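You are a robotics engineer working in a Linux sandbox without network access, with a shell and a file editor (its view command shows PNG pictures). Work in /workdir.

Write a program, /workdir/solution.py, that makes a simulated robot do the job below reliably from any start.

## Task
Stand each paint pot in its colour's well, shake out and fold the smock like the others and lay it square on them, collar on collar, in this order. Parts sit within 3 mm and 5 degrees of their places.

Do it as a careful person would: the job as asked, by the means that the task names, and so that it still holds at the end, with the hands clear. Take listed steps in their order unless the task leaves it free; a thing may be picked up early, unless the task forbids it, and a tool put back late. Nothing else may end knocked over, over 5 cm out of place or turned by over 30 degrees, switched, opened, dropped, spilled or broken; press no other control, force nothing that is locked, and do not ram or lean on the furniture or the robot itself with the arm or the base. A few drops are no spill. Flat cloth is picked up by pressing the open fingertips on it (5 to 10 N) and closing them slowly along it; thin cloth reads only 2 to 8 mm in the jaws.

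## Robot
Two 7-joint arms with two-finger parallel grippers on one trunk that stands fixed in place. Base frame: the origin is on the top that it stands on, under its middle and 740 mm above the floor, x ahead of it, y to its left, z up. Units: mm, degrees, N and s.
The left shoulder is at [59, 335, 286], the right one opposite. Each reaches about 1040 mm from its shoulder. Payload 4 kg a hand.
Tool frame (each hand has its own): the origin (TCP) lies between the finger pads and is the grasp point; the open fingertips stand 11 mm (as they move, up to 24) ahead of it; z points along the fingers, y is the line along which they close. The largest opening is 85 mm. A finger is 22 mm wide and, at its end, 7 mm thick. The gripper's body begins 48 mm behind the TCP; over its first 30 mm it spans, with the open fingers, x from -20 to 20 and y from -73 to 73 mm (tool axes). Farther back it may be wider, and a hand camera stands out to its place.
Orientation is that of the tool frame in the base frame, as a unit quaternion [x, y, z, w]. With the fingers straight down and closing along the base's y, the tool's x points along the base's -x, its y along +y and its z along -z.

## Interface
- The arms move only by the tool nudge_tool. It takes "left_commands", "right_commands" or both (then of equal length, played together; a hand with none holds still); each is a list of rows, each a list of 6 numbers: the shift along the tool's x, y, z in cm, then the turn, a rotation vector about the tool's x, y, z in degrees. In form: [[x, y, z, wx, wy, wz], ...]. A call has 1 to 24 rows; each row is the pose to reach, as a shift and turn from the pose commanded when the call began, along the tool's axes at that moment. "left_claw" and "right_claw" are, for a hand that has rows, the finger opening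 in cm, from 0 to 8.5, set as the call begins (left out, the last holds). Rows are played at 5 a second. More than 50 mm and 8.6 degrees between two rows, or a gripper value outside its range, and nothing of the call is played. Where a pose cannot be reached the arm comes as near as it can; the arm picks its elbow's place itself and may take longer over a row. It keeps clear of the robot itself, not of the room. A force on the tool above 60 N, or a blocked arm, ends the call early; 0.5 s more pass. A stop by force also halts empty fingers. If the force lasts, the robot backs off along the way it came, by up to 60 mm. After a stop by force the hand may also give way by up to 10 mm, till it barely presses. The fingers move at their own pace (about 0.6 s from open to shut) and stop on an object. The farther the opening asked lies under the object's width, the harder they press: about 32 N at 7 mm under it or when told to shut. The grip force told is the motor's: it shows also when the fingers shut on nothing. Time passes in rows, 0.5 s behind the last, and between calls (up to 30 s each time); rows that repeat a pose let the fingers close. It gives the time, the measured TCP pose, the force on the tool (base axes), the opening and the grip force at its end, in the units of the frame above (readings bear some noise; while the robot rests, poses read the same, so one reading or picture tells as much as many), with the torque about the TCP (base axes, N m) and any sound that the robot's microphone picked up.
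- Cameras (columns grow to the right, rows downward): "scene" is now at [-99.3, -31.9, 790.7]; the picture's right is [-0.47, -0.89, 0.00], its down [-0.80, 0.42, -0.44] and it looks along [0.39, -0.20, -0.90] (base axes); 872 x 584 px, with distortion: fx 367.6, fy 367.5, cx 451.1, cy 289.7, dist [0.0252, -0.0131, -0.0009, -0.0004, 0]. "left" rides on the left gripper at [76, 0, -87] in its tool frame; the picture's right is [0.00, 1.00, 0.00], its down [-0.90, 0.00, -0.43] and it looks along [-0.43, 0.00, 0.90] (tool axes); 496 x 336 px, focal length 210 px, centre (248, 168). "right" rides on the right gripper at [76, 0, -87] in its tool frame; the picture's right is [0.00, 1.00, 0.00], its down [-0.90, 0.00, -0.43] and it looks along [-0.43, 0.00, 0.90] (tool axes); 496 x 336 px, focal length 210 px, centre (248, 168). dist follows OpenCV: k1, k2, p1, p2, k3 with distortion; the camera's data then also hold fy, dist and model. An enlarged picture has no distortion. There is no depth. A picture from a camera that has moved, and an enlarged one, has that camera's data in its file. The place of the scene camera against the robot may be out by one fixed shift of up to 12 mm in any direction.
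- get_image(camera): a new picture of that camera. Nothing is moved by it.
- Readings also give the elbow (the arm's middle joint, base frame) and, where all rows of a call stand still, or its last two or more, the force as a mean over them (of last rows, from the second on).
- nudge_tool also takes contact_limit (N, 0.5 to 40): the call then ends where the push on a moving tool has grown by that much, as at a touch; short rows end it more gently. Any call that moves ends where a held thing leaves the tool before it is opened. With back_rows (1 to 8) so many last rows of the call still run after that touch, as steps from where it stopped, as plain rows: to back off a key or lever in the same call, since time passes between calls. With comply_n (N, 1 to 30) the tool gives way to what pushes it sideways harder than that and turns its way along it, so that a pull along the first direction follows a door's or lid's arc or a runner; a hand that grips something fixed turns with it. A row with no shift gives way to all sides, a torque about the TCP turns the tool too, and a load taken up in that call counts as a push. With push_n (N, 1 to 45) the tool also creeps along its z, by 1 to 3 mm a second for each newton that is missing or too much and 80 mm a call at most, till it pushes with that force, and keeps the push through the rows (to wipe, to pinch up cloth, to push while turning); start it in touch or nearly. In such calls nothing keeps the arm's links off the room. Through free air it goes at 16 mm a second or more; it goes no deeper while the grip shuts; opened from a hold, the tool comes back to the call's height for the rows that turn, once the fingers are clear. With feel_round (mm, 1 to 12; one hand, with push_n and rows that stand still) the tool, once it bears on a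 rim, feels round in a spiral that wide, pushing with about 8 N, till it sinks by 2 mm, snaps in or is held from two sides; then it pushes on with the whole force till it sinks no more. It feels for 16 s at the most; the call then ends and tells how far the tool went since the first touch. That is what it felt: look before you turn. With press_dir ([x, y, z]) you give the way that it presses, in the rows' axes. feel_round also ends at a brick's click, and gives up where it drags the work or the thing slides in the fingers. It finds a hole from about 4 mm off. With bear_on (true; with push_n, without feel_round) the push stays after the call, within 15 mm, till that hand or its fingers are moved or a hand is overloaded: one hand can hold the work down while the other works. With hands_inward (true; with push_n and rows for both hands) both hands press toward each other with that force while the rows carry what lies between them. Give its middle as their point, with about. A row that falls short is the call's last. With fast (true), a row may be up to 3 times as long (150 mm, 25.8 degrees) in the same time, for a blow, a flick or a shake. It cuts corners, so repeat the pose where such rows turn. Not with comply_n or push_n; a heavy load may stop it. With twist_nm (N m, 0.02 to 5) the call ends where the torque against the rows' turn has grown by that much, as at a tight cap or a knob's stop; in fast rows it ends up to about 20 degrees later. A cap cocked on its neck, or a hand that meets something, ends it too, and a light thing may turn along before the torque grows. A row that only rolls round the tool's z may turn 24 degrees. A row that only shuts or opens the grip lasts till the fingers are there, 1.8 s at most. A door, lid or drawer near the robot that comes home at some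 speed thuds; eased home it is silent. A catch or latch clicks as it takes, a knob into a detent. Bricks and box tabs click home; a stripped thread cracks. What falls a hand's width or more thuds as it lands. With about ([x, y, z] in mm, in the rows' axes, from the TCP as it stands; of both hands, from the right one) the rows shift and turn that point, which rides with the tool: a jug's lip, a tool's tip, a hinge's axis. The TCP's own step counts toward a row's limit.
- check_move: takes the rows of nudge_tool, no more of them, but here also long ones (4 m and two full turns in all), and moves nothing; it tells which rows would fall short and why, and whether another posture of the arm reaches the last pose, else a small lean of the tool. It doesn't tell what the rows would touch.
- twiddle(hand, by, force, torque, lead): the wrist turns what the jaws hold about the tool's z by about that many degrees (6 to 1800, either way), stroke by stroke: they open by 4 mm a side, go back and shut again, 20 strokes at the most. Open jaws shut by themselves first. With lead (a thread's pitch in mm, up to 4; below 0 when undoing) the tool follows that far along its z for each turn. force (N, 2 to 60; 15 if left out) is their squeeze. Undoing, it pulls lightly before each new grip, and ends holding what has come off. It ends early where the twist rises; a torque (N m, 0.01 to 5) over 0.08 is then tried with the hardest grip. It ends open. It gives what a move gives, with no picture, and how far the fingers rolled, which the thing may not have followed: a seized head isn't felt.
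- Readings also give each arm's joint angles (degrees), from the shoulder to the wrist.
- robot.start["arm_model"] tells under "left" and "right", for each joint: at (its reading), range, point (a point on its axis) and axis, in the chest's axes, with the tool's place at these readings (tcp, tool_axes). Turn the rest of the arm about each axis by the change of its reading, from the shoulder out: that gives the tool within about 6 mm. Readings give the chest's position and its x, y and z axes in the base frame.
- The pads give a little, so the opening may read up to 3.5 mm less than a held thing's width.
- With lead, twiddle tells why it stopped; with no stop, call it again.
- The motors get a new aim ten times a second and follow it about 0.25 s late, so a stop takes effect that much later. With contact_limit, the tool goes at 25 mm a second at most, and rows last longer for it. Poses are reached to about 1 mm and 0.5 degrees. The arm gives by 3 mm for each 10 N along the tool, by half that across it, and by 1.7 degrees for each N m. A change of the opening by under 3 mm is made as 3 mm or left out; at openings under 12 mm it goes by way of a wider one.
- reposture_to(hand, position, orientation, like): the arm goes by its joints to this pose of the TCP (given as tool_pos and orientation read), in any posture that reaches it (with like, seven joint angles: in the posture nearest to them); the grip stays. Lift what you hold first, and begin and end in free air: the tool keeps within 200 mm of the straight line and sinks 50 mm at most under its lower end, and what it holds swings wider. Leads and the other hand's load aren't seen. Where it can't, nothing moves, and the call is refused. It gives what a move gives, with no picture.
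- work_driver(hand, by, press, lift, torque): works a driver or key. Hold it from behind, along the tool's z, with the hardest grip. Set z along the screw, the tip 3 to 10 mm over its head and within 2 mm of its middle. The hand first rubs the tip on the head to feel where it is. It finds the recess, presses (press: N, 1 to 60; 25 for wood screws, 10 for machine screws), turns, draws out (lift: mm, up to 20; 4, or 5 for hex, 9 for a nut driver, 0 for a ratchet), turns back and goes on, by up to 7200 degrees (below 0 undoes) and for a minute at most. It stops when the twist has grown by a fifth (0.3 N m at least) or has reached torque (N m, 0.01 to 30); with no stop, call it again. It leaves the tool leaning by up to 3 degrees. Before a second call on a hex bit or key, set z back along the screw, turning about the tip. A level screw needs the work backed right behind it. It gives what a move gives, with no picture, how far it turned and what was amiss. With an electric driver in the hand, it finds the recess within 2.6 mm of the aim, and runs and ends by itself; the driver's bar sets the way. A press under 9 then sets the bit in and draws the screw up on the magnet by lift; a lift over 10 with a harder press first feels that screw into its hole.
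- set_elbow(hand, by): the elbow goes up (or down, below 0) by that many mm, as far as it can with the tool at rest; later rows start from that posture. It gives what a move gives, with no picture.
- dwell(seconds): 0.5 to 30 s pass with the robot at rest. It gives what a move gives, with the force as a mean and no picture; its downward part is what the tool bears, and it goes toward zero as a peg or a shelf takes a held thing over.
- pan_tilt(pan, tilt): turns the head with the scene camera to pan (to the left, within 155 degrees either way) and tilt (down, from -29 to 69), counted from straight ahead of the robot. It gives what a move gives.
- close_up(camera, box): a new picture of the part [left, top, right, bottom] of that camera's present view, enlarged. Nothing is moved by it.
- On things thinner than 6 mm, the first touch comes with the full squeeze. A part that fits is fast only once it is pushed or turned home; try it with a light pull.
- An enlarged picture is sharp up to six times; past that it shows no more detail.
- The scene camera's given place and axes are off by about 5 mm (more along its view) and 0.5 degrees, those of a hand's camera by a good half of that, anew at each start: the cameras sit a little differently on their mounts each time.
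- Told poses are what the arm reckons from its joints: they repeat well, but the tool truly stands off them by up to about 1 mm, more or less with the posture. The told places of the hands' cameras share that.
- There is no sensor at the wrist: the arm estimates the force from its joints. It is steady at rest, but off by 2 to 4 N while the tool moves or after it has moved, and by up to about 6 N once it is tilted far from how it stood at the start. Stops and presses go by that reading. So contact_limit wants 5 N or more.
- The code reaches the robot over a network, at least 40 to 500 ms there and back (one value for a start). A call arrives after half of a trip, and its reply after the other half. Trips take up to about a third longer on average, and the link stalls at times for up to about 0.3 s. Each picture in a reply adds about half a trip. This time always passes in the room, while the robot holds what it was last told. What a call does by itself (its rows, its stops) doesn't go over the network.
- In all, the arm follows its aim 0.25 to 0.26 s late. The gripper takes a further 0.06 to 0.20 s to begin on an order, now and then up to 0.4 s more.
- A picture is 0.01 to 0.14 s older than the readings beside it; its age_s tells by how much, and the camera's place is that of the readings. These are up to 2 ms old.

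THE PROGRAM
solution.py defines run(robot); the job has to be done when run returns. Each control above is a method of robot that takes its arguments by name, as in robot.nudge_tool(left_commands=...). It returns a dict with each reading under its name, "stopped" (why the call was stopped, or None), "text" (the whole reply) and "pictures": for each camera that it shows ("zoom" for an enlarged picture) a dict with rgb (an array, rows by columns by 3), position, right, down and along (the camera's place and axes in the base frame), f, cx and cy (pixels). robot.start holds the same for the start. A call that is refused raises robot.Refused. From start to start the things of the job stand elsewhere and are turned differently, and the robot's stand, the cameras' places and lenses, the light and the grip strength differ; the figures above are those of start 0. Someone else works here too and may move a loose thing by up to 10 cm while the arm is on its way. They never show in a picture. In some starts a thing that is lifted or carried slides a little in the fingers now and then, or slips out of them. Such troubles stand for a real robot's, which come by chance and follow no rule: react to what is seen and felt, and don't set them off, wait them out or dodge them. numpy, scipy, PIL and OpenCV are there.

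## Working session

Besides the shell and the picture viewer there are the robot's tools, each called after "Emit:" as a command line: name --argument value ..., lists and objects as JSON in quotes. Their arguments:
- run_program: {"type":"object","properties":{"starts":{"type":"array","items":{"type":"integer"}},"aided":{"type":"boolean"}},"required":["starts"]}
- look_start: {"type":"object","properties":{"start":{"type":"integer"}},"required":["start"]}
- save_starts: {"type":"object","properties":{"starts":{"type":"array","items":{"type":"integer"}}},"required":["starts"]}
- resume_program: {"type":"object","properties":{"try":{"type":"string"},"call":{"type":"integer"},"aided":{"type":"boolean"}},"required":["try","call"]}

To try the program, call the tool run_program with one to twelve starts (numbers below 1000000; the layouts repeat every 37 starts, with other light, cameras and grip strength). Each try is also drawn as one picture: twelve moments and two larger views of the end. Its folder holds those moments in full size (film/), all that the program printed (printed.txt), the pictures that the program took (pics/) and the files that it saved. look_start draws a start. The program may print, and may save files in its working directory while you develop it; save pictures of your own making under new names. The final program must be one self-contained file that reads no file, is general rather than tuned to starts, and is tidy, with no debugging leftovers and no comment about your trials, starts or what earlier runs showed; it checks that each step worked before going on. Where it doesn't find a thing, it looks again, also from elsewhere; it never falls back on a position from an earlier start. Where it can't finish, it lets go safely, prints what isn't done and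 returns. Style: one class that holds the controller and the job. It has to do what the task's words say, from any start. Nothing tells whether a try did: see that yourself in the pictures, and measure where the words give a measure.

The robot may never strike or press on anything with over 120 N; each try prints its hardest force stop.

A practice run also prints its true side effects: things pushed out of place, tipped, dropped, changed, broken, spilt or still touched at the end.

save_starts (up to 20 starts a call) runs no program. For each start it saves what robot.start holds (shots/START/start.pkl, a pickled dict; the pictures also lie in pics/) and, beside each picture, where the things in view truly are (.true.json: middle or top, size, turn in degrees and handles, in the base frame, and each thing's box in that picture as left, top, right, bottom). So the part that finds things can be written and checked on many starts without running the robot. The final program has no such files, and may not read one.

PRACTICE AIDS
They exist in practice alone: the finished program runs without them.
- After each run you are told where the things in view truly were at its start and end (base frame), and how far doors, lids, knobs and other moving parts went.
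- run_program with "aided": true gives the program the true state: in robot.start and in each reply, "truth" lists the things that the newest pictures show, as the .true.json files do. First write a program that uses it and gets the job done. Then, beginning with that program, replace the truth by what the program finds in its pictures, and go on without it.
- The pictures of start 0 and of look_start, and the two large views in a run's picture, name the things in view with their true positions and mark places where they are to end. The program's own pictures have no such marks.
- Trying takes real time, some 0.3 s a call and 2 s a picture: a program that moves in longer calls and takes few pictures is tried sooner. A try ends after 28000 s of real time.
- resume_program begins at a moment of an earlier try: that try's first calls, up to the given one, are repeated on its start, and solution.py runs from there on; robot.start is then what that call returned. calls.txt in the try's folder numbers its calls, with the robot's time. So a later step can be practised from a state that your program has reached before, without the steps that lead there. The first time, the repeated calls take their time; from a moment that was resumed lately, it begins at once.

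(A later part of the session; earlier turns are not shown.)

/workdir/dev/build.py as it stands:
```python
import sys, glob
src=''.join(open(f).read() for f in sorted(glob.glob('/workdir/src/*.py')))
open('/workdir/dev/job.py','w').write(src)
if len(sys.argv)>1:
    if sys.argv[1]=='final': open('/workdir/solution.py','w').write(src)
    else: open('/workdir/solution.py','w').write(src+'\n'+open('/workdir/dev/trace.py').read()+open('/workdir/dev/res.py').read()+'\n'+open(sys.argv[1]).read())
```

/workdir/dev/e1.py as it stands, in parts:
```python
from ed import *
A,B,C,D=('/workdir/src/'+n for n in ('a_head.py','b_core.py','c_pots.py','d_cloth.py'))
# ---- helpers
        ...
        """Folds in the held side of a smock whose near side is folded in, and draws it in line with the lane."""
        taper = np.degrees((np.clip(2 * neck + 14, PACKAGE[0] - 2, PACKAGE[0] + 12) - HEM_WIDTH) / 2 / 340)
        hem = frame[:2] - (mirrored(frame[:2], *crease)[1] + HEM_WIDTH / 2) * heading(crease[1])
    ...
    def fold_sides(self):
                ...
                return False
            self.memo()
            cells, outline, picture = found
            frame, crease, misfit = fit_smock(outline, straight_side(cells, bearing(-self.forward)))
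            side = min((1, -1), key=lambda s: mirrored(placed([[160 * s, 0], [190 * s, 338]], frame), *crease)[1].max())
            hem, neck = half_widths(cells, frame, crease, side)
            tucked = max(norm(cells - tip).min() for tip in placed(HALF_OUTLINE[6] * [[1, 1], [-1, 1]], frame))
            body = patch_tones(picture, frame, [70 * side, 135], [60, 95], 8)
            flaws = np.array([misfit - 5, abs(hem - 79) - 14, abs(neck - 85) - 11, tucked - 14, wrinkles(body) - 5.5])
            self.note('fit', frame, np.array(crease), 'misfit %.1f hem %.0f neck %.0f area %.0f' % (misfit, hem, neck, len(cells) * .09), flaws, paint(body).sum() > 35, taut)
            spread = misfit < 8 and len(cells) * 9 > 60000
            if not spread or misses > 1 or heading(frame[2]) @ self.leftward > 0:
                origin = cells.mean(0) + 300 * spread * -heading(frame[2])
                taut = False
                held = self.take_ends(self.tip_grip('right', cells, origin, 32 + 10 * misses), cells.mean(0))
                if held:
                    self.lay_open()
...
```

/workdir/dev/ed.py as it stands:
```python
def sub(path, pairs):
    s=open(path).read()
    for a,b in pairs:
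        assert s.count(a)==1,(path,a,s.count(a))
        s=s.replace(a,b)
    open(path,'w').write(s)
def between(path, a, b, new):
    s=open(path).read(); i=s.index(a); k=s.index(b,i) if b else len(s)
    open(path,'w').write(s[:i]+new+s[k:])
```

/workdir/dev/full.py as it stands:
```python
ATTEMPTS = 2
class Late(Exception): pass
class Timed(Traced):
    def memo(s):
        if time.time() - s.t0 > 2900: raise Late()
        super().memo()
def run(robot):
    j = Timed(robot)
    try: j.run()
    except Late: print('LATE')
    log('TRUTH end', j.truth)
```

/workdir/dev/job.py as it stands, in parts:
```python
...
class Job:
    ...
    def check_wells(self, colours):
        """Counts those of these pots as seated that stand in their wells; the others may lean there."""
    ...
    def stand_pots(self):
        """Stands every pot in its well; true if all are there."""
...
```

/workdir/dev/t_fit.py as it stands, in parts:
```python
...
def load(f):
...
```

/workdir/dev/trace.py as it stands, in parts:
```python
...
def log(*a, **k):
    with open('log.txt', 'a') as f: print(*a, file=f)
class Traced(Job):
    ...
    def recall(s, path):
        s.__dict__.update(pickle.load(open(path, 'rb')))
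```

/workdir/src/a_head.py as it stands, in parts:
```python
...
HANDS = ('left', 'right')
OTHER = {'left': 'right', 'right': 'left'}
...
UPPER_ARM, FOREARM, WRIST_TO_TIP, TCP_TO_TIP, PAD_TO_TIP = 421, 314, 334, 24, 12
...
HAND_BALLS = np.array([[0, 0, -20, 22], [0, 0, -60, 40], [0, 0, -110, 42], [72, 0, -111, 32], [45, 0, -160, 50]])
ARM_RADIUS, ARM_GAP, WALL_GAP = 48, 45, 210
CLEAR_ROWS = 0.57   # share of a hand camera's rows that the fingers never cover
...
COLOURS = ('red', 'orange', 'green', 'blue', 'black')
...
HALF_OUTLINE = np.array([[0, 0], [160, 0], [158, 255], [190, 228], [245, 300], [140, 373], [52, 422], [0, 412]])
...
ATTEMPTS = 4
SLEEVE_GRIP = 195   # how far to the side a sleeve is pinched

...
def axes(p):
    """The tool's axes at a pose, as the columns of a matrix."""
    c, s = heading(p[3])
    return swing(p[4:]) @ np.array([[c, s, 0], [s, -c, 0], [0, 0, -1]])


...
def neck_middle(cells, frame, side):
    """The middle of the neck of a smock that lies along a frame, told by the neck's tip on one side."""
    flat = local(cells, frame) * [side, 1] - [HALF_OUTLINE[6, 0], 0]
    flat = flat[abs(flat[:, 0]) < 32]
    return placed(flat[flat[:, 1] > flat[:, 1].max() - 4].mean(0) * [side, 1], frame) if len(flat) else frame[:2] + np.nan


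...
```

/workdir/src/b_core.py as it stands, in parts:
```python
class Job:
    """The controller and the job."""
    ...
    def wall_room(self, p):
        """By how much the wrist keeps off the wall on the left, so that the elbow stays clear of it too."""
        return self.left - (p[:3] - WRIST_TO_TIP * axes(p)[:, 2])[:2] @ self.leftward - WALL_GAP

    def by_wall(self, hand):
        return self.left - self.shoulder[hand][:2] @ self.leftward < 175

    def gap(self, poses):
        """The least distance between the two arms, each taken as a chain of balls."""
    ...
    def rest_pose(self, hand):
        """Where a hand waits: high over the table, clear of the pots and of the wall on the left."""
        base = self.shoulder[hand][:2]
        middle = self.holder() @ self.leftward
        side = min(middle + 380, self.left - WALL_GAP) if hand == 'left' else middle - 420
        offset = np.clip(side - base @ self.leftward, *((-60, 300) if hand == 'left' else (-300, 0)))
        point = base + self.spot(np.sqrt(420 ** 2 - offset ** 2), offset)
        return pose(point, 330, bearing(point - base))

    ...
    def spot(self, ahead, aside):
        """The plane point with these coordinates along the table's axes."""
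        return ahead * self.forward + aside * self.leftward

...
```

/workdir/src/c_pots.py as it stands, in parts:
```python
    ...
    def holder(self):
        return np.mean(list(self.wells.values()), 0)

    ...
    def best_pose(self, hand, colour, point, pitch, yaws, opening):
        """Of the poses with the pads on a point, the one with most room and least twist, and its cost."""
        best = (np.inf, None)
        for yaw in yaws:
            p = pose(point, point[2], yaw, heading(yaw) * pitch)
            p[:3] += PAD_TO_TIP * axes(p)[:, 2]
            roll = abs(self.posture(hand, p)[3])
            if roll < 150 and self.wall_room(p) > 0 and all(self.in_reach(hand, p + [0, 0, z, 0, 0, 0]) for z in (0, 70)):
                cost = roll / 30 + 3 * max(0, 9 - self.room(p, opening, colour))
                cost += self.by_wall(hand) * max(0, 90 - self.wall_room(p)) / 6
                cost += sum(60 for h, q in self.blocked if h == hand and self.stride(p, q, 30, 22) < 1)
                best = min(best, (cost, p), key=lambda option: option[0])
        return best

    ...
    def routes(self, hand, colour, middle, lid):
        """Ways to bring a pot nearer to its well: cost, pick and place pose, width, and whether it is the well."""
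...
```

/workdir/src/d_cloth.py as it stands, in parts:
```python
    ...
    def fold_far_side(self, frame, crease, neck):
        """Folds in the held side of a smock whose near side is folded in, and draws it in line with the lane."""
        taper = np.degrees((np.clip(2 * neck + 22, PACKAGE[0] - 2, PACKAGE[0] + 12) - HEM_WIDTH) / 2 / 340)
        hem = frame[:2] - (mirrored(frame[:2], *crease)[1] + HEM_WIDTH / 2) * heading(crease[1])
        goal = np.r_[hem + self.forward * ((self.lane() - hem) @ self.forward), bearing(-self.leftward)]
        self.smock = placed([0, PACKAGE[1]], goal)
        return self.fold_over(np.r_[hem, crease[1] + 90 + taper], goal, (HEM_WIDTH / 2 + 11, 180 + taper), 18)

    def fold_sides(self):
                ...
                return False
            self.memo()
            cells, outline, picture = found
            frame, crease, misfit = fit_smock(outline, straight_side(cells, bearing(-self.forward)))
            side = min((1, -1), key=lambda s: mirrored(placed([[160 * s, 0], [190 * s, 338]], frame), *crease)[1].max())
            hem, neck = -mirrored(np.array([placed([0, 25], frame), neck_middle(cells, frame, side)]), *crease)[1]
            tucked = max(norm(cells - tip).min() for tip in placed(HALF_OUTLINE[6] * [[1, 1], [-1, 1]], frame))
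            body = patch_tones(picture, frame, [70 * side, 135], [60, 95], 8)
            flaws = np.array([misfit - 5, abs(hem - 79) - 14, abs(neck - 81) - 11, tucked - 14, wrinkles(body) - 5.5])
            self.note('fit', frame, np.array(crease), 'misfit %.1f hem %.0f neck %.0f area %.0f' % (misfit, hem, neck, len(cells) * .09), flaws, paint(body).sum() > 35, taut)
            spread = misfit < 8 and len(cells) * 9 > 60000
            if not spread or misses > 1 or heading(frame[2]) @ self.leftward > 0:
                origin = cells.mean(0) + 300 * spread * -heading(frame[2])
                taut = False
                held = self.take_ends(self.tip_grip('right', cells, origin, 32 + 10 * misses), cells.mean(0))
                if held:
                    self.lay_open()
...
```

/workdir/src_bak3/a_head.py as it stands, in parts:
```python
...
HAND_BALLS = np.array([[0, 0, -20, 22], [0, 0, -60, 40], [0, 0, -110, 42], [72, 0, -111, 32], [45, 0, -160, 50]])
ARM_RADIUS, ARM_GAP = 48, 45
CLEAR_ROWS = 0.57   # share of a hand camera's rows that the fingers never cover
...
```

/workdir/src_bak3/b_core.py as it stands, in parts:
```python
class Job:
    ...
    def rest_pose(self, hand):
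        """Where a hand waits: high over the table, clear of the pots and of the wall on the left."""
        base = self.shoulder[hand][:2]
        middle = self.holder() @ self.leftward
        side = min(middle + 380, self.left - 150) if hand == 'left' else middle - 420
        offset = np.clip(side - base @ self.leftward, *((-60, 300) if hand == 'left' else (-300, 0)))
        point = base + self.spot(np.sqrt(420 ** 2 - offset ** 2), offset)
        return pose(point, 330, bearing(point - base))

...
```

```bash
cd /workdir/dev && python - <<'E'
from ed import *
A='../src/a_head.py'; D='../src/d_cloth.py'
sub(A,[("[side, 1] - [HALF_OUTLINE[6, 0], 0]","[side, 1] - [NECK_HALF_WIDTH, 0]"),
("SLEEVE_GRIP = 195 ","NECK_HALF_WIDTH = 47\nSLEEVE_GRIP = 195 ")])
sub(D,[("abs(neck - 81) - 11","abs(neck - 85) - 11"),("2 * neck + 22","2 * neck + 14")])
E
cat > r19.py <<'E'
def run(robot):
    j = Traced(robot)
    j.recall(sorted(glob.glob('/workdir/runs/041_start19/memo_*.pkl'))[0])
    j.seated = set(COLOURS); j.pile = None
    j.check_wells(['orange'])
    j.seated = set(COLOURS) - {'orange'}
    log('seated', j.seated)
    print(j.stand_pots())
    j.check_wells(COLOURS); print(j.seated)
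    log('TRUTH end', j.truth)
E
cd ..; python dev/build.py dev/r19.py; grep -n "NOTE seated\|^\[3[0-9][0-9]\]" runs/041_start19/log.txt | sed -n 1,70p | cut -c1-120 | tail -48; tail -5 runs/041_start19/calls.txt
```

```text
725:[315] nudge_tool  real=3.3/1833 t=610.3  right_claw=8.5
727:[316] get_image right real=0.5/1834
728:[317] nudge_tool  real=3.0/1837 t=613.6  right_claw=8.5
730:[318] get_image right real=0.5/1837
731:[319] close_up right real=0.4/1838
732:NOTE seated red [ 1.9 -3.1 -2.8] 0.7
733:[320] nudge_tool  real=1.1/1839 t=615.3  right_claw=8.5
735:[321] get_image right real=0.5/1839
736:[322] close_up right real=0.5/1840
737:NOTE seated orange [ -2.4   4.8 -12.5] 0.58
738:[323] nudge_tool  real=2.4/1842 t=617.6  right_claw=8.5
740:[324] get_image right real=0.5/1843
741:[325] close_up right real=0.4/1843
742:NOTE seated orange [ 4.1 -3.6 -7. ] 0.74
743:[326] nudge_tool  real=1.4/1844 t=619.6  right_claw=8.5
745:[327] get_image right real=0.5/1845
746:[328] close_up right real=0.4/1845
747:NOTE seated green [ 0.2 -2.8 -3. ] 0.77
748:[329] nudge_tool  real=0.8/1846 t=620.9  right_claw=8.5
750:[330] get_image right real=0.5/1847
751:[331] close_up right real=0.4/1847
752:NOTE seated blue [-0.1 -1.8 -1.8] 0.85
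753:[332] nudge_tool  real=1.1/1848 t=622.3  right_claw=8.5
755:[333] get_image right real=0.4/1849
756:[334] close_up right real=0.5/1849
757:NOTE seated black [ 3.4 -2.1 -3. ] 0.8
758:[335] nudge_tool  real=2.4/1852 t=625.5  right_claw=8.5
760:[336] get_image scene real=1.4/1853
761:[337] nudge_tool  real=1.4/1854 t=627.4  left_claw=8.5
763:[338] get_image left real=0.5/1855
764:[339] reposture_to  real=2.0/1857 t=630.3  hand=left
766:[340] nudge_tool  real=0.7/1858 t=631.1  left_claw=8.5
768:[341] nudge_tool  real=2.4/1860 t=633.6  right_claw=8.5
770:[342] get_image right real=0.5/1861
771:[343] reposture_to  real=2.2/1863 t=636.7  hand=right
773:[344] nudge_tool  real=0.7/1863 t=637.5  right_claw=8.5
775:[345] nudge_tool  real=2.8/1866 t=641.1  right_claw=8.5
777:[346] get_image right real=0.6/1867
778:[347] reposture_to  real=4.2/1871 t=646.2  hand=right
780:[348] nudge_tool  real=0.7/1872 t=647.0  right_claw=8.5
782:[349] nudge_tool  real=2.8/1875 t=650.8  right_claw=8.5
784:[350] get_image right real=0.7/1875
785:[351] nudge_tool  real=1.8/1877 t=653.3  right_claw=8.5
787:[352] get_image right real=0.5/1878
788:[353] close_up right real=0.4/1878
789:NOTE seated orange [-0.3  3.1  0.2] 0.47
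790:[354] set_elbow  real=1.3/1880 t=654.9  hand=right by=250
792:[355] nudge_tool  real=3.2/1883 t=658.8  right_claw=8.5
351 653.3 s nudge_tool
352 653.4 s get_image
353 653.6 s close_up
354 654.9 s set_elbow
355 658.8 s nudge_tool
```

```bash
cd /workdir && grep -A3 "^\[\(5[6-9]\|6[0-3]\)\]" runs/041_start19/log.txt | cut -c1-170 | grep -v "^--" | head -40; sed -i "s/    j.seated = set(COLOURS); j.pile = None/    j.seated = set(); j.pile = None; j.pots = {}/; /j.seated = set(COLOURS) - {'orange'}/d" dev/r19.py; grep "NOTE seated" runs/041_start19/log.txt | head -4; python dev/build.py dev/r19.py
```

```text
[56] nudge_tool  real=1.6/68 t=89.2  right_claw=8.5
      R n=11 [194.4 -46.6 405.5  -0.3   5.    0.2] w=85.2 F=[1.0, 0.4, 0.1] q=[25, -1, -43, 85, 4, 94, -68]
[57] get_image right real=0.5/68
[58] reposture_to  real=2.0/70 t=93.7  hand=right
      R n=0 [ 472.9 -407.   330.1  -10.3   -0.2    0.1] w=85.2 F=[1.0, 0.4, -0.4] q=[-12, 15, -2, 80, 0, 85, 0]
[59] nudge_tool  real=0.9/71 t=94.5  right_claw=8.5
      R n=1 [ 473.1 -407.3  329.8  -10.8    0.2   -0.1] w=85.2 F=[0.7, 0.3, -0.6] q=[-12, 15, -1, 81, 0, 84, 0]
[60] nudge_tool  real=1.8/73 t=98.3  right_claw=8.5
      R n=12 [256.7  12.1 442.8  -0.    5.2   0.1] w=85.2 F=[-0.4, 0.4, -1.0] q=[39, 13, -34, 65, 12, 102, -70]
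[61] get_image right real=0.4/73
[62] nudge_tool  real=1.1/75 t=100.8  right_claw=8.5
      R n=8 [237.1  48.3 133.   55.8   2.7   3.9] w=85.2 F=[-0.9, -0.6, 0.7] q=[38, 27, -38, 109, 25, 47, -33]
[63] get_image right real=0.9/75
[64] close_up right real=0.4/76
NOTE seated orange [  1.3   1.8 -14. ] 0.47
[65] set_elbow  real=0.7/77 t=102.4  hand=right by=250
NOTE seated orange [  1.3   1.8 -14. ] 0.47
NOTE seated orange [ 4.9 -4.  -4.2] 0.72
NOTE seated blue [ 2.2 -0.3 -2.8] 0.81
NOTE seated black [ 2.3 -1.2 -2. ] 0.78
```

Emit:
resume_program --try "041_start19" --call 59 --aided true

```text
start 19: the program ran to its end; ended at 577 s after 333 calls; force stops 0; side effects: none; picture: runs/042_start19/film.png
truly, at the start (base frame, mm): paint pot middle [467.0, 178.0, 23.0], turned 177.0 degrees; paint pot middle [431.0, -66.0, 32.0], turned -160.0 degrees; paint pot middle [563.0, -75.0, 18.0], turned 83.0 degrees; paint pot middle [480.0, 23.0, 32.0], turned -123.0 degrees; paint pot middle [415.0, 15.0, 32.0], turned 150.0 degrees; yellow painting smock middle [64.0, -763.0, 32.0], its own corners (two of the hem, then the upper outer ends) [[84.0, -840.0, 1.0], [62.0, -770.0, 1.0], [152.0, -695.0, 1.0], [-1.0, -831.0, 1.0]], the middle of its top edge [70.0, -677.0, 5.0], 21% lying open; pots board middle [370.0, 15.0, 5.0], turned 90.0 degrees; beech pot holder middle [288.0, 15.0, 18.0], turned 90.0 degrees; folded smock middle [401.0, -730.0, 40.0], turned 107.0 degrees; folded smock middle [391.0, -742.0, 19.0], turned 104.0 degrees; smock board middle [397.0, -736.0, 5.0], turned 106.0 degrees
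truly, at the end (base frame, mm): paint pot middle [259.0, -44.0, 40.0], turned 146.0 degrees; paint pot middle [259.0, 15.0, 40.0], turned -130.0 degrees; paint pot middle [259.0, 72.0, 40.0], turned 55.0 degrees; paint pot middle [319.0, -44.0, 40.0], turned -123.0 degrees; paint pot middle [319.0, 73.0, 40.0], turned -22.0 degrees; yellow painting smock middle [64.0, -763.0, 32.0], its own corners (two of the hem, then the upper outer ends) [[84.0, -840.0, 1.0], [62.0, -770.0, 1.0], [152.0, -695.0, 1.0], [-1.0, -831.0, 1.0]], the middle of its top edge [70.0, -677.0, 5.0], 21% lying open; beech pot holder middle [289.0, 15.0, 18.0], turned 90.0 degrees; pots board middle [370.0, 15.0, 5.0], turned 90.0 degrees
True
{'red', 'orange', 'green', 'black', 'blue'}
```

```bash
cd /workdir && grep "NOTE\|SHORT\|REFUSED" runs/042_start19/log.txt | cut -c1-200 | head -90
```

```text
NOTE seated orange [-1.8  2.9 -1.5] 0.45 0.7
NOTE seated orange [-0.2  3.3 -1.2] 0.46 0.68
NOTE pot orange [322.8  57.5  63. ] 0.57 [324.2  62.2  16.3 291.8] 0.61
NOTE route orange 41.248628045400764 right [array([324.2,  62.2,  35.7, 291.8,   0. ,  -0. ]), array([ 353.6, -233.8,   11.7,   15. ,    0. ,    0. ]), 37, False]
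   SHORT {'right': array([ 353.6, -233.8,    5.7,   15. ,    0. ,    0. ])}
NOTE pot orange [ 347.5 -229.    49.8] 0.5 [ 350.8 -235.7   19.3   17.8] 0.86
NOTE route orange 15.214559281973036 right [array([ 355.7, -234.1,   11.9,   17.8,  -33.3,  -10.7]), array([ 391.1, -224.3,   27.6,   75. ,   14.2,   53.1]), 38, False]
   SHORT {'right': array([ 391.1, -224.3,   21.6,   75. ,   14.2,   53.1])}
NOTE pot orange [ 387.9 -232.3   46.5] 0.87 [ 387.2 -222.6   30.5  278.6] 0.38
NOTE route orange 0.19200989361546494 right [array([ 387.9, -232.3,   27. ,   15. ,    0. ,    0. ]), array([322. ,  56. ,  44.5,  60. ,   0. ,   0. ]), 38, True]
NOTE ring orange [317.6  70.8  27. ] 0.78 0.97
NOTE held orange [-1.6  0. ] 0.72
   SHORT {'right': array([318.4,  72.2,  38.5,  60. ,   0. ,   0. ])}
NOTE seat orange [ 0.1  0.3 -0.5 -0.1 -0.4  0.2]
NOTE seated orange [ 2.5  0.2 -2.8] 0.69 0.1
NOTE seated orange [ 0.8  0.2 -0.2] 0.71 0.07
NOTE pot blue [430.7 -68.1  55.2] 0.85 [434.8 -66.7   4.1 107.8] 0.38
NOTE route blue 0.1937731892715372 right [array([430.7, -68.1,  36. ,  30. ,   0. ,   0. ]), array([262. ,  12. ,  44.5,  60. ,   0. ,   0. ]), 38, True]
NOTE ring blue [257.9  12.9  27. ] 0.84 0.81
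NOTE held blue [-1.3  0. ] 0.69
   SHORT {'right': array([258.6,  14. ,  38.5,  60. ,   0. ,   0. ])}
NOTE seat blue [-0.1  0.3 -0.4 -0.3 -0.2  0.3]
NOTE seated blue [ 1.4  0.2 -1. ] 0.8 0.09
NOTE seated blue [ 0.8  0.1 -0.2] 0.78 0.09
NOTE pot black [479.7  20.9  55.8] 0.92 [483.2  24.8  19.6 106.7] 0.37
NOTE route black 0.29532193771943205 right [array([479.7,  20.9,  36. ,  45. ,   0. ,   0. ]), array([316. , -38. ,  44.5,  45. ,   0. ,   0. ]), 38, True]
NOTE ring black [317.6 -45.3  27. ] 0.84 0.91
NOTE held black [-1.2  0. ] 0.78
   SHORT {'right': array([318.4, -44.4,  38.5,  45. ,   0. ,   0. ])}
NOTE seat black [ 0.2 -0.1 -0.7  0.3 -0.3  0. ]
NOTE seated black [ 2.1 -1.1 -2.5] 0.79 0.21
NOTE seated black [ 0.8 -0.8 -0.2] 0.75 0.11
NOTE pot red [467.1 176.2  45.8] 0.92 [470.6 181.1  12.5 108.2] 0.35
NOTE route red 0.5415834947728342 right [array([467.1, 176.2,  27. ,  45. ,   0. ,   0. ]), array([260. , -44. ,  44.5,  45. ,   0. ,   0. ]), 38, True]
   SHORT {'right': array([467.1, 176.2,  72. ,  45. ,   0. ,   0. ])}
   SHORT {'right': array([467.1, 176.2,  47. ,  45. ,   0. ,   0. ])}
NOTE pot red [467.  176.3  46. ] 0.92 [461.8 179.   -8.7  76.3] 0.39
NOTE route red 1.1277585946376623 right [array([467. , 176.3,  27. ,  75. ,   0. ,   0. ]), array([260. , -44. ,  44.5,  45. ,   0. ,   0. ]), 38, True]
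   SHORT {'right': array([467. , 176.3,  72. ,  75. ,   0. ,   0. ])}
   SHORT {'right': array([467. , 176.3,  47. ,  75. ,   0. ,   0. ])}
   SHORT {'right': array([461.2, 169.2, 145.4,  71.9,   0.2,   0.5])}
NOTE pot red [467.2 176.3  45.8] 0.92 [470.  181.8  18.1 107.8] 0.35
NOTE route red 1.5414716479973123 right [array([467.2, 176.3,  27. ,  15. ,   0. ,   0. ]), array([260. , -44. ,  44.5,  45. ,   0. ,   0. ]), 38, True]
   SHORT {'right': array([467.2, 176.3,  72. ,  15. ,   0. ,   0. ])}
   SHORT {'right': array([467.2, 176.3,  47. ,  15. ,   0. ,   0. ])}
   SHORT {'right': array([462.5, 170.5, 145.1,  18.5,   0.3,   0.3])}
   SHORT {'right': array([ 472.9, -407. ,  330. ,  -10.5,    0. ,    0. ])}
   SHORT {'right': array([462.7, 170.2, 180. ,  18.5,   0.3,   0.3])}
NOTE pot red [466.9 176.3  46. ] 0.92 [464.6 180.2  13.8  82.1] 0.34
NOTE route red 2.127441005024839 right [array([466.9, 176.3,  27. , 105. ,  -0. ,   0. ]), array([260. , -44. ,  44.5,  45. ,   0. ,   0. ]), 38, True]
   SHORT {'right': array([466.9, 176.3,  72. , 105. ,   0. ,   0. ])}
   SHORT {'right': array([466.9, 176.3,  47. , 105. ,   0. ,   0. ])}
   SHORT {'right': array([ 472.9, -407. ,  330. ,  -10.5,    0. ,    0. ])}
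   SHORT {'right': array([462.7, 170.2, 180. ,  99.8,   0.4,   0.5])}
NOTE pot red [467.  176.3  45.8] 0.91 [464.9 180.1  12.5  91.9] 0.33
NOTE route red 2.5420094605834302 right [array([467. , 176.3,  27. , 345. ,   0. ,  -0. ]), array([260. , -44. ,  44.5,  45. ,   0. ,   0. ]), 38, True]
   SHORT {'right': array([467. , 176.3,  72. , 345. ,   0. ,   0. ])}
   SHORT {'right': array([467. , 176.3,  47. , 345. ,   0. ,   0. ])}
   SHORT {'right': array([461.9, 168.8, 143.2,  -8. ,   0.3,   0.3])}
NOTE pot red [467.1 176.3  46. ] 0.92 [470.5 181.7  14.2 108. ] 0.35
NOTE route red 3.1279038286895475 right [array([467.1, 176.3,  27. , 135. ,  -0. ,   0. ]), array([260. , -44. ,  44.5,  45. ,   0. ,   0. ]), 38, True]
   SHORT {'right': array([467.1, 176.3,  72. , 135. ,   0. ,   0. ])}
   SHORT {'right': array([467.1, 176.3,  47. , 135. ,   0. ,   0. ])}
   SHORT {'right': array([463.6, 171. , 144.6, 127.8,   0.6,   0.5])}
   SHORT {'right': array([ 472.9, -407. ,  330. ,  -10.5,    0. ,    0. ])}
   SHORT {'right': array([464. , 171.4, 180. , 127.8,   0.4,   0.6])}
NOTE pot red [467.  176.4  45.8] 0.92 [470.5 181.5  15.1 110.1] 0.34
NOTE route red 3.5419976802458186 right [array([467. , 176.4,  27. , 315. ,   0. ,  -0. ]), array([260. , -44. ,  44.5,  45. ,   0. ,   0. ]), 38, True]
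   SHORT {'right': array([467. , 176.4,  72. , 315. ,   0. ,   0. ])}
   SHORT {'right': array([467. , 176.4,  47. , 315. ,   0. ,   0. ])}
   SHORT {'right': array([463.7, 171.3, 145.7, -37.9,   0.1,   0.3])}
   SHORT {'right': array([ 472.9, -407. ,  330. ,  -10.5,    0. ,    0. ])}
   SHORT {'right': array([463.1, 172. , 180. , -37.9,   0.1,   0.2])}
NOTE pot red [467.  176.3  46.2] 0.91 [474.1 179.5  -7.4 112.7] 0.39
NOTE route red 4.127708884212313 right [array([467. , 176.3,  27. , 165. ,  -0. ,   0. ]), array([260. , -44. ,  44.5,  45. ,   0. ,   0. ]), 38, True]
   SHORT {'right': array([467. , 176.3,  72. , 165. ,   0. ,   0. ])}
   SHORT {'right': array([467. , 176.3,  47. , 165. ,   0. ,   0. ])}
   SHORT {'right': array([464.2, 171.6, 145.3, 157.9,   0.3,   0.4])}
   SHORT {'right': array([ 472.9, -407. ,  330. ,  -10.5,    0. ,    0. ])}
   SHORT {'right': array([464.7, 171.7, 180. , 157.9,   0.3,   0.4])}
NOTE pot red [467.  176.6  46. ] 0.91 [473.8 180.4  -8.3 288. ] 0.39
NOTE route red 4.542228582599458 right [array([467. , 176.6,  27. , 285. ,   0. ,  -0. ]), array([260. , -44. ,  44.5,  45. ,   0. ,   0. ]), 38, True]
   SHORT {'right': array([467. , 176.6,  72. , 285. ,   0. ,   0. ])}
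   SHORT {'right': array([467. , 176.6,  47. , 285. ,   0. ,   0. ])}
   SHORT {'right': array([463.2, 170.8, 144.9, -63.9,   0.7,   0.4])}
   SHORT {'right': array([ 472.9, -407. ,  330. ,  -10.5,    0. ,    0. ])}
   SHORT {'right': array([463. , 171.6, 180. , -63.9,   0.7,   0.4])}
NOTE pot red [467.8 177.4  44.2] 0.84 [472.6 178.3   8.6  58.9] 0.31
NOTE route red 0.745432510258604 left [array([467.8, 177.4,  27. , 345. ,   0. ,  -0. ]), array([260. , -44. ,  44.5, 315. ,   0. ,  -0. ]), 38, True]
NOTE ring red [257.6 -44.2  27. ] 0.79 0.91
```

```bash
cd /workdir/dev && python - <<'E'
from ed import *
A,B,C,D=('/workdir/src/'+n for n in ('a_head.py','b_core.py','c_pots.py','d_cloth.py'))
sub(A,[("ARM_RADIUS, ARM_GAP, WALL_GAP = 48, 45, 210","ARM_RADIUS, ARM_GAP = 48, 45")])
sub(B,[('''        """By how much the wrist keeps off the wall on the left, so that the elbow stays clear of it too."""
        return self.left - (p[:3] - WRIST_TO_TIP * axes(p)[:, 2])[:2] @ self.leftward - WALL_GAP
''','''        """By how much the wrist keeps off the wall on the left; it needs more where the elbow is near the wall too."""
        wrist = p[:3] - WRIST_TO_TIP * axes(p)[:, 2]
        return self.left - wrist[:2] @ self.leftward - (210 if self.by_wall('left') else 130)
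'''),
("self.left - WALL_GAP) if hand","self.left - 150) if hand")])
sub(C,[("""        best = (np.inf, None)
        for yaw in yaws:
""","""        best, parked = (np.inf, None), {OTHER[hand]: self.rest_pose(OTHER[hand])}
        for yaw in yaws:
"""),
("""                cost += self.by_wall(hand) * max(0, 90 - self.wall_room(p)) / 6
""","""                cost += self.by_wall(hand) * max(0, 90 - self.wall_room(p)) / 6
                cost += max(0, 2 * ARM_GAP - self.gap({hand: p, **parked})) / 2
""")])
E
cd ..; python dev/build.py; cat > dev/t_time.py <<'E'
from t_fit import *
for s in (19,22,4,34):
    m=pickle.load(open(sorted(glob.glob(f'/workdir/runs/041_start{s}/memo_*.pkl'))[0],'rb'))
    j=Job.__new__(Job); j.__dict__.update(m); j.seated=set(); j.pots={}; j.blocked=[]; j.left=j.holder()@j.leftward+514
    for off in (0,100,165,230):
      pt=j.holder()+j.spot(180,off)
      for lid in (None,30,200):
        t=time.time()
        r=[min(j.routes(h,'red',np.r_[pt,18.7 if lid else 22],lid),key=lambda r:r[0]) for h in HANDS]
        print(s,off,lid,'%.1fs'%(time.time()-t),[round(x[0],1) for x in r],[x[2] for x in r])
E
cd dev; python t_time.py
```

```text
19 0 None 0.7s [np.float64(0.3), np.float64(0.3)] [array([258., -45.,  44., 300.,   0.,  -0.]), array([258., -45.,  44.,  60.,   0.,   0.])]
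19 0 30 0.6s [np.float64(42.0), np.float64(37.4)] [array([ 318., -235.,   12.,  255.,   -0.,   -0.]), array([ 353., -235.,   12.,   15.,    0.,    0.])]
19 0 200 0.6s [np.float64(40.3), np.float64(40.3)] [array([ 318., -235.,   12.,  255.,   -0.,   -0.]), array([ 353., -235.,   12.,  300.,    0.,   -0.])]
19 100 None 0.7s [np.float64(0.1), np.float64(0.2)] [array([258., -45.,  44., 300.,   0.,  -0.]), array([258., -45.,  44.,  60.,   0.,   0.])]
19 100 30 0.7s [np.float64(13.1), np.float64(37.7)] [array([ 392., -244.,   28.,  300.,   28.,  -48.]), array([ 353., -235.,   12.,   15.,    0.,    0.])]
19 100 200 0.7s [np.float64(15.2), np.float64(19.9)] [array([ 392., -244.,   28.,  300.,   28.,  -48.]), array([ 390., -226.,   28.,   75.,   14.,   53.])]
19 165 None 0.7s [np.float64(0.3), np.float64(0.4)] [array([258., -45.,  44., 300.,   0.,  -0.]), array([258., -45.,  44.,  60.,   0.,   0.])]
19 165 30 0.6s [np.float64(12.9), np.float64(37.8)] [array([ 392., -244.,   28.,  300.,   28.,  -48.]), array([ 353., -235.,   12.,   15.,    0.,    0.])]
19 165 200 0.7s [np.float64(15.5), np.float64(19.8)] [array([ 392., -244.,   28.,  300.,   28.,  -48.]), array([ 390., -226.,   28.,   75.,   14.,   53.])]
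19 230 None 0.7s [np.float64(0.2), np.float64(3.7)] [array([258., -45.,  44., 300.,   0.,  -0.]), array([259., -44.,  45.,  60.,   5.,   9.])]
19 230 30 0.6s [np.float64(12.6), np.float64(42.5)] [array([ 392., -244.,   28.,  300.,   28.,  -48.]), array([ 355., -236.,   14.,  345.,   10.,   -3.])]
19 230 200 0.6s [np.float64(15.8), np.float64(19.7)] [array([ 392., -244.,   28.,  300.,   28.,  -48.]), array([ 390., -226.,   28.,   75.,   14.,   53.])]
22 0 None 0.7s [np.float64(0.8), np.float64(3.6)] [array([ 153., -139.,   44.,  300.,    0.,   -0.]), array([ 152., -141.,   45.,   60.,   -5.,   -9.])]
22 0 30 0.5s [np.float64(43.2), np.float64(40.4)] [array([282., 163.,  14., 315.,  -7.,   7.]), array([318., 162.,  12., 330.,   0.,  -0.])]
22 0 200 0.5s [np.float64(43.9), np.float64(38.8)] [array([282., 163.,  14., 315.,  -7.,   7.]), array([283., 162.,  12., 390.,   0.,   0.])]
22 100 None 0.7s [np.float64(0.7), np.float64(3.6)] [array([ 153., -139.,   44.,  300.,    0.,   -0.]), array([ 152., -141.,   45.,   60.,   -5.,   -9.])]
22 100 30 0.5s [np.float64(17.3), np.float64(12.3)] [array([327., 167.,  28.,  30.,  48.,  27.]), array([323., 170.,  28.,  60.,  28.,  48.])]
22 100 200 0.5s [np.float64(18.4), np.float64(16.2)] [array([327., 167.,  28.,  30.,  48.,  27.]), array([323., 170.,  28.,  60.,  28.,  48.])]
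22 165 None 0.6s [np.float64(0.8), np.float64(3.6)] [array([ 153., -139.,   44.,  300.,    0.,   -0.]), array([ 152., -141.,   45.,   60.,   -5.,   -9.])]
22 165 30 0.6s [np.float64(25.3), np.float64(27.3)] [array([327., 167.,  28.,  30.,  48.,  27.]), array([323., 170.,  28.,  60.,  28.,  48.])]
22 165 200 0.5s [np.float64(18.5), np.float64(16.1)] [array([327., 167.,  28.,  30.,  48.,  27.]), array([323., 170.,  28.,  60.,  28.,  48.])]
22 230 None 0.6s [np.float64(3.3), np.float64(5.8)] [array([ 153., -139.,   44.,  300.,    0.,   -0.]), array([ 152., -141.,   45.,   60.,   -5.,   -9.])]
22 230 30 0.5s [np.float64(47.0), np.float64(41.0)] [array([318., 162.,  12., 330.,   0.,  -0.]), array([318., 162.,  12., 330.,   0.,  -0.])]
22 230 200 0.5s [np.float64(18.6), np.float64(16.0)] [array([327., 167.,  28.,  30.,  48.,  27.]), array([323., 170.,  28.,  60.,  28.,  48.])]
4 0 None 0.7s [np.float64(0.2), np.float64(0.2)] [array([207., -93.,  44., 285.,   0.,  -0.]), array([207., -93.,  44.,  60.,   0.,   0.])]
4 0 30 0.4s [np.float64(43.2), np.float64(40.4)] [array([300., 210.,  14., 315.,  -7.,   7.]), array([336., 209.,  12., 330.,   0.,  -0.])]
4 0 200 0.4s [np.float64(44.4), np.float64(39.0)] [array([300., 210.,  14., 315.,  -7.,   7.]), array([301., 209.,  12., 465.,  -0.,   0.])]
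4 100 None 0.7s [np.float64(0.4), np.float64(0.2)] [array([207., -93.,  44., 285.,   0.,  -0.]), array([207., -93.,  44.,  60.,   0.,   0.])]
4 100 30 0.5s [np.float64(17.0), np.float64(40.7)] [array([378., 216.,  28.,  45.,  39.,  39.]), array([336., 209.,  12., 330.,   0.,  -0.])]
4 100 200 0.5s [np.float64(18.6), np.float64(16.2)] [array([378., 216.,  28.,  45.,  39.,  39.]), array([376., 217.,  28.,  60.,  28.,  48.])]
4 165 None 0.7s [np.float64(0.1), np.float64(0.3)] [array([207., -93.,  44., 285.,   0.,  -0.]), array([207., -93.,  44.,  60.,   0.,   0.])]
4 165 30 0.5s [np.float64(25.0), np.float64(40.8)] [array([378., 216.,  28.,  45.,  39.,  39.]), array([336., 209.,  12., 330.,   0.,  -0.])]
4 165 200 0.5s [np.float64(18.8), np.float64(16.1)] [array([378., 216.,  28.,  45.,  39.,  39.]), array([376., 217.,  28.,  60.,  28.,  48.])]
4 230 None 0.7s [np.float64(3.0), np.float64(5.8)] [array([207., -93.,  44., 285.,   0.,  -0.]), array([210., -93.,  45.,   0.,  10.,   0.])]
4 230 30 0.4s [np.float64(46.7), np.float64(44.6)] [array([301., 209.,  12., 330.,   0.,  -0.]), array([338., 208.,  14., 330.,   9.,  -5.])]
4 230 200 0.5s [np.float64(45.1), np.float64(16.0)] [array([337., 211.,  14., 420.,   5.,   9.]), array([376., 217.,  28.,  60.,  28.,  48.])]
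34 0 None 0.7s [np.float64(0.3), np.float64(0.1)] [array([ 257., -143.,   44.,  300.,    0.,   -0.]), array([ 257., -143.,   44.,   45.,    0.,    0.])]
34 0 30 0.4s [np.float64(39.6), np.float64(39.8)] [array([246., 124.,  12., 315.,   0.,  -0.]), array([246., 124.,  12., 345.,   0.,  -0.])]
34 0 200 0.4s [np.float64(40.9), np.float64(38.6)] [array([246., 124.,  12., 315.,   0.,  -0.]), array([246., 124.,  12., 465.,  -0.,   0.])]
34 100 None 0.7s [np.float64(0.5), np.float64(0.2)] [array([ 257., -143.,   44.,  300.,    0.,   -0.]), array([ 257., -143.,   44.,   45.,    0.,    0.])]
34 100 30 0.5s [np.float64(17.0), np.float64(40.1)] [array([360., 164.,  28.,  30.,  48.,  27.]), array([246., 124.,  12., 345.,   0.,  -0.])]
34 100 200 0.5s [np.float64(18.6), np.float64(16.6)] [array([360., 164.,  28.,  30.,  48.,  27.]), array([356., 168.,  28.,  60.,  28.,  48.])]
34 165 None 0.7s [np.float64(0.3), np.float64(0.1)] [array([ 257., -143.,   44.,  300.,    0.,   -0.]), array([ 257., -143.,   44.,   45.,    0.,    0.])]
34 165 30 0.5s [np.float64(24.7), np.float64(40.3)] [array([360., 164.,  28.,  30.,  48.,  27.]), array([246., 124.,  12., 345.,   0.,  -0.])]
34 165 200 0.5s [np.float64(18.7), np.float64(16.5)] [array([360., 164.,  28.,  30.,  48.,  27.]), array([356., 168.,  28.,  60.,  28.,  48.])]
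34 230 None 0.7s [np.float64(3.1), np.float64(6.4)] [array([ 257., -143.,   44.,  300.,    0.,   -0.]), array([ 259., -144.,   45.,  330.,    9.,   -5.])]
34 230 30 0.5s [np.float64(41.6), np.float64(44.0)] [array([246., 124.,  12., 315.,   0.,  -0.]), array([248., 124.,  14., 345.,  10.,  -3.])]
34 230 200 0.5s [np.float64(19.0), np.float64(16.3)] [array([360., 164.,  28.,  30.,  48.,  27.]), array([356., 168.,  28.,  60.,  28.,  48.])]
```

```bash
cd /workdir && python dev/build.py dev/full.py && python dev/lint.py dev/job.py
```

```text
unused globals {'Job'}
missing attrs set()
unused methods {'run', '__init__'}
long lines [452, 453, 896, 1148, 1164, 1165, 1241, 1412, 1450, 1512, 1560]
```

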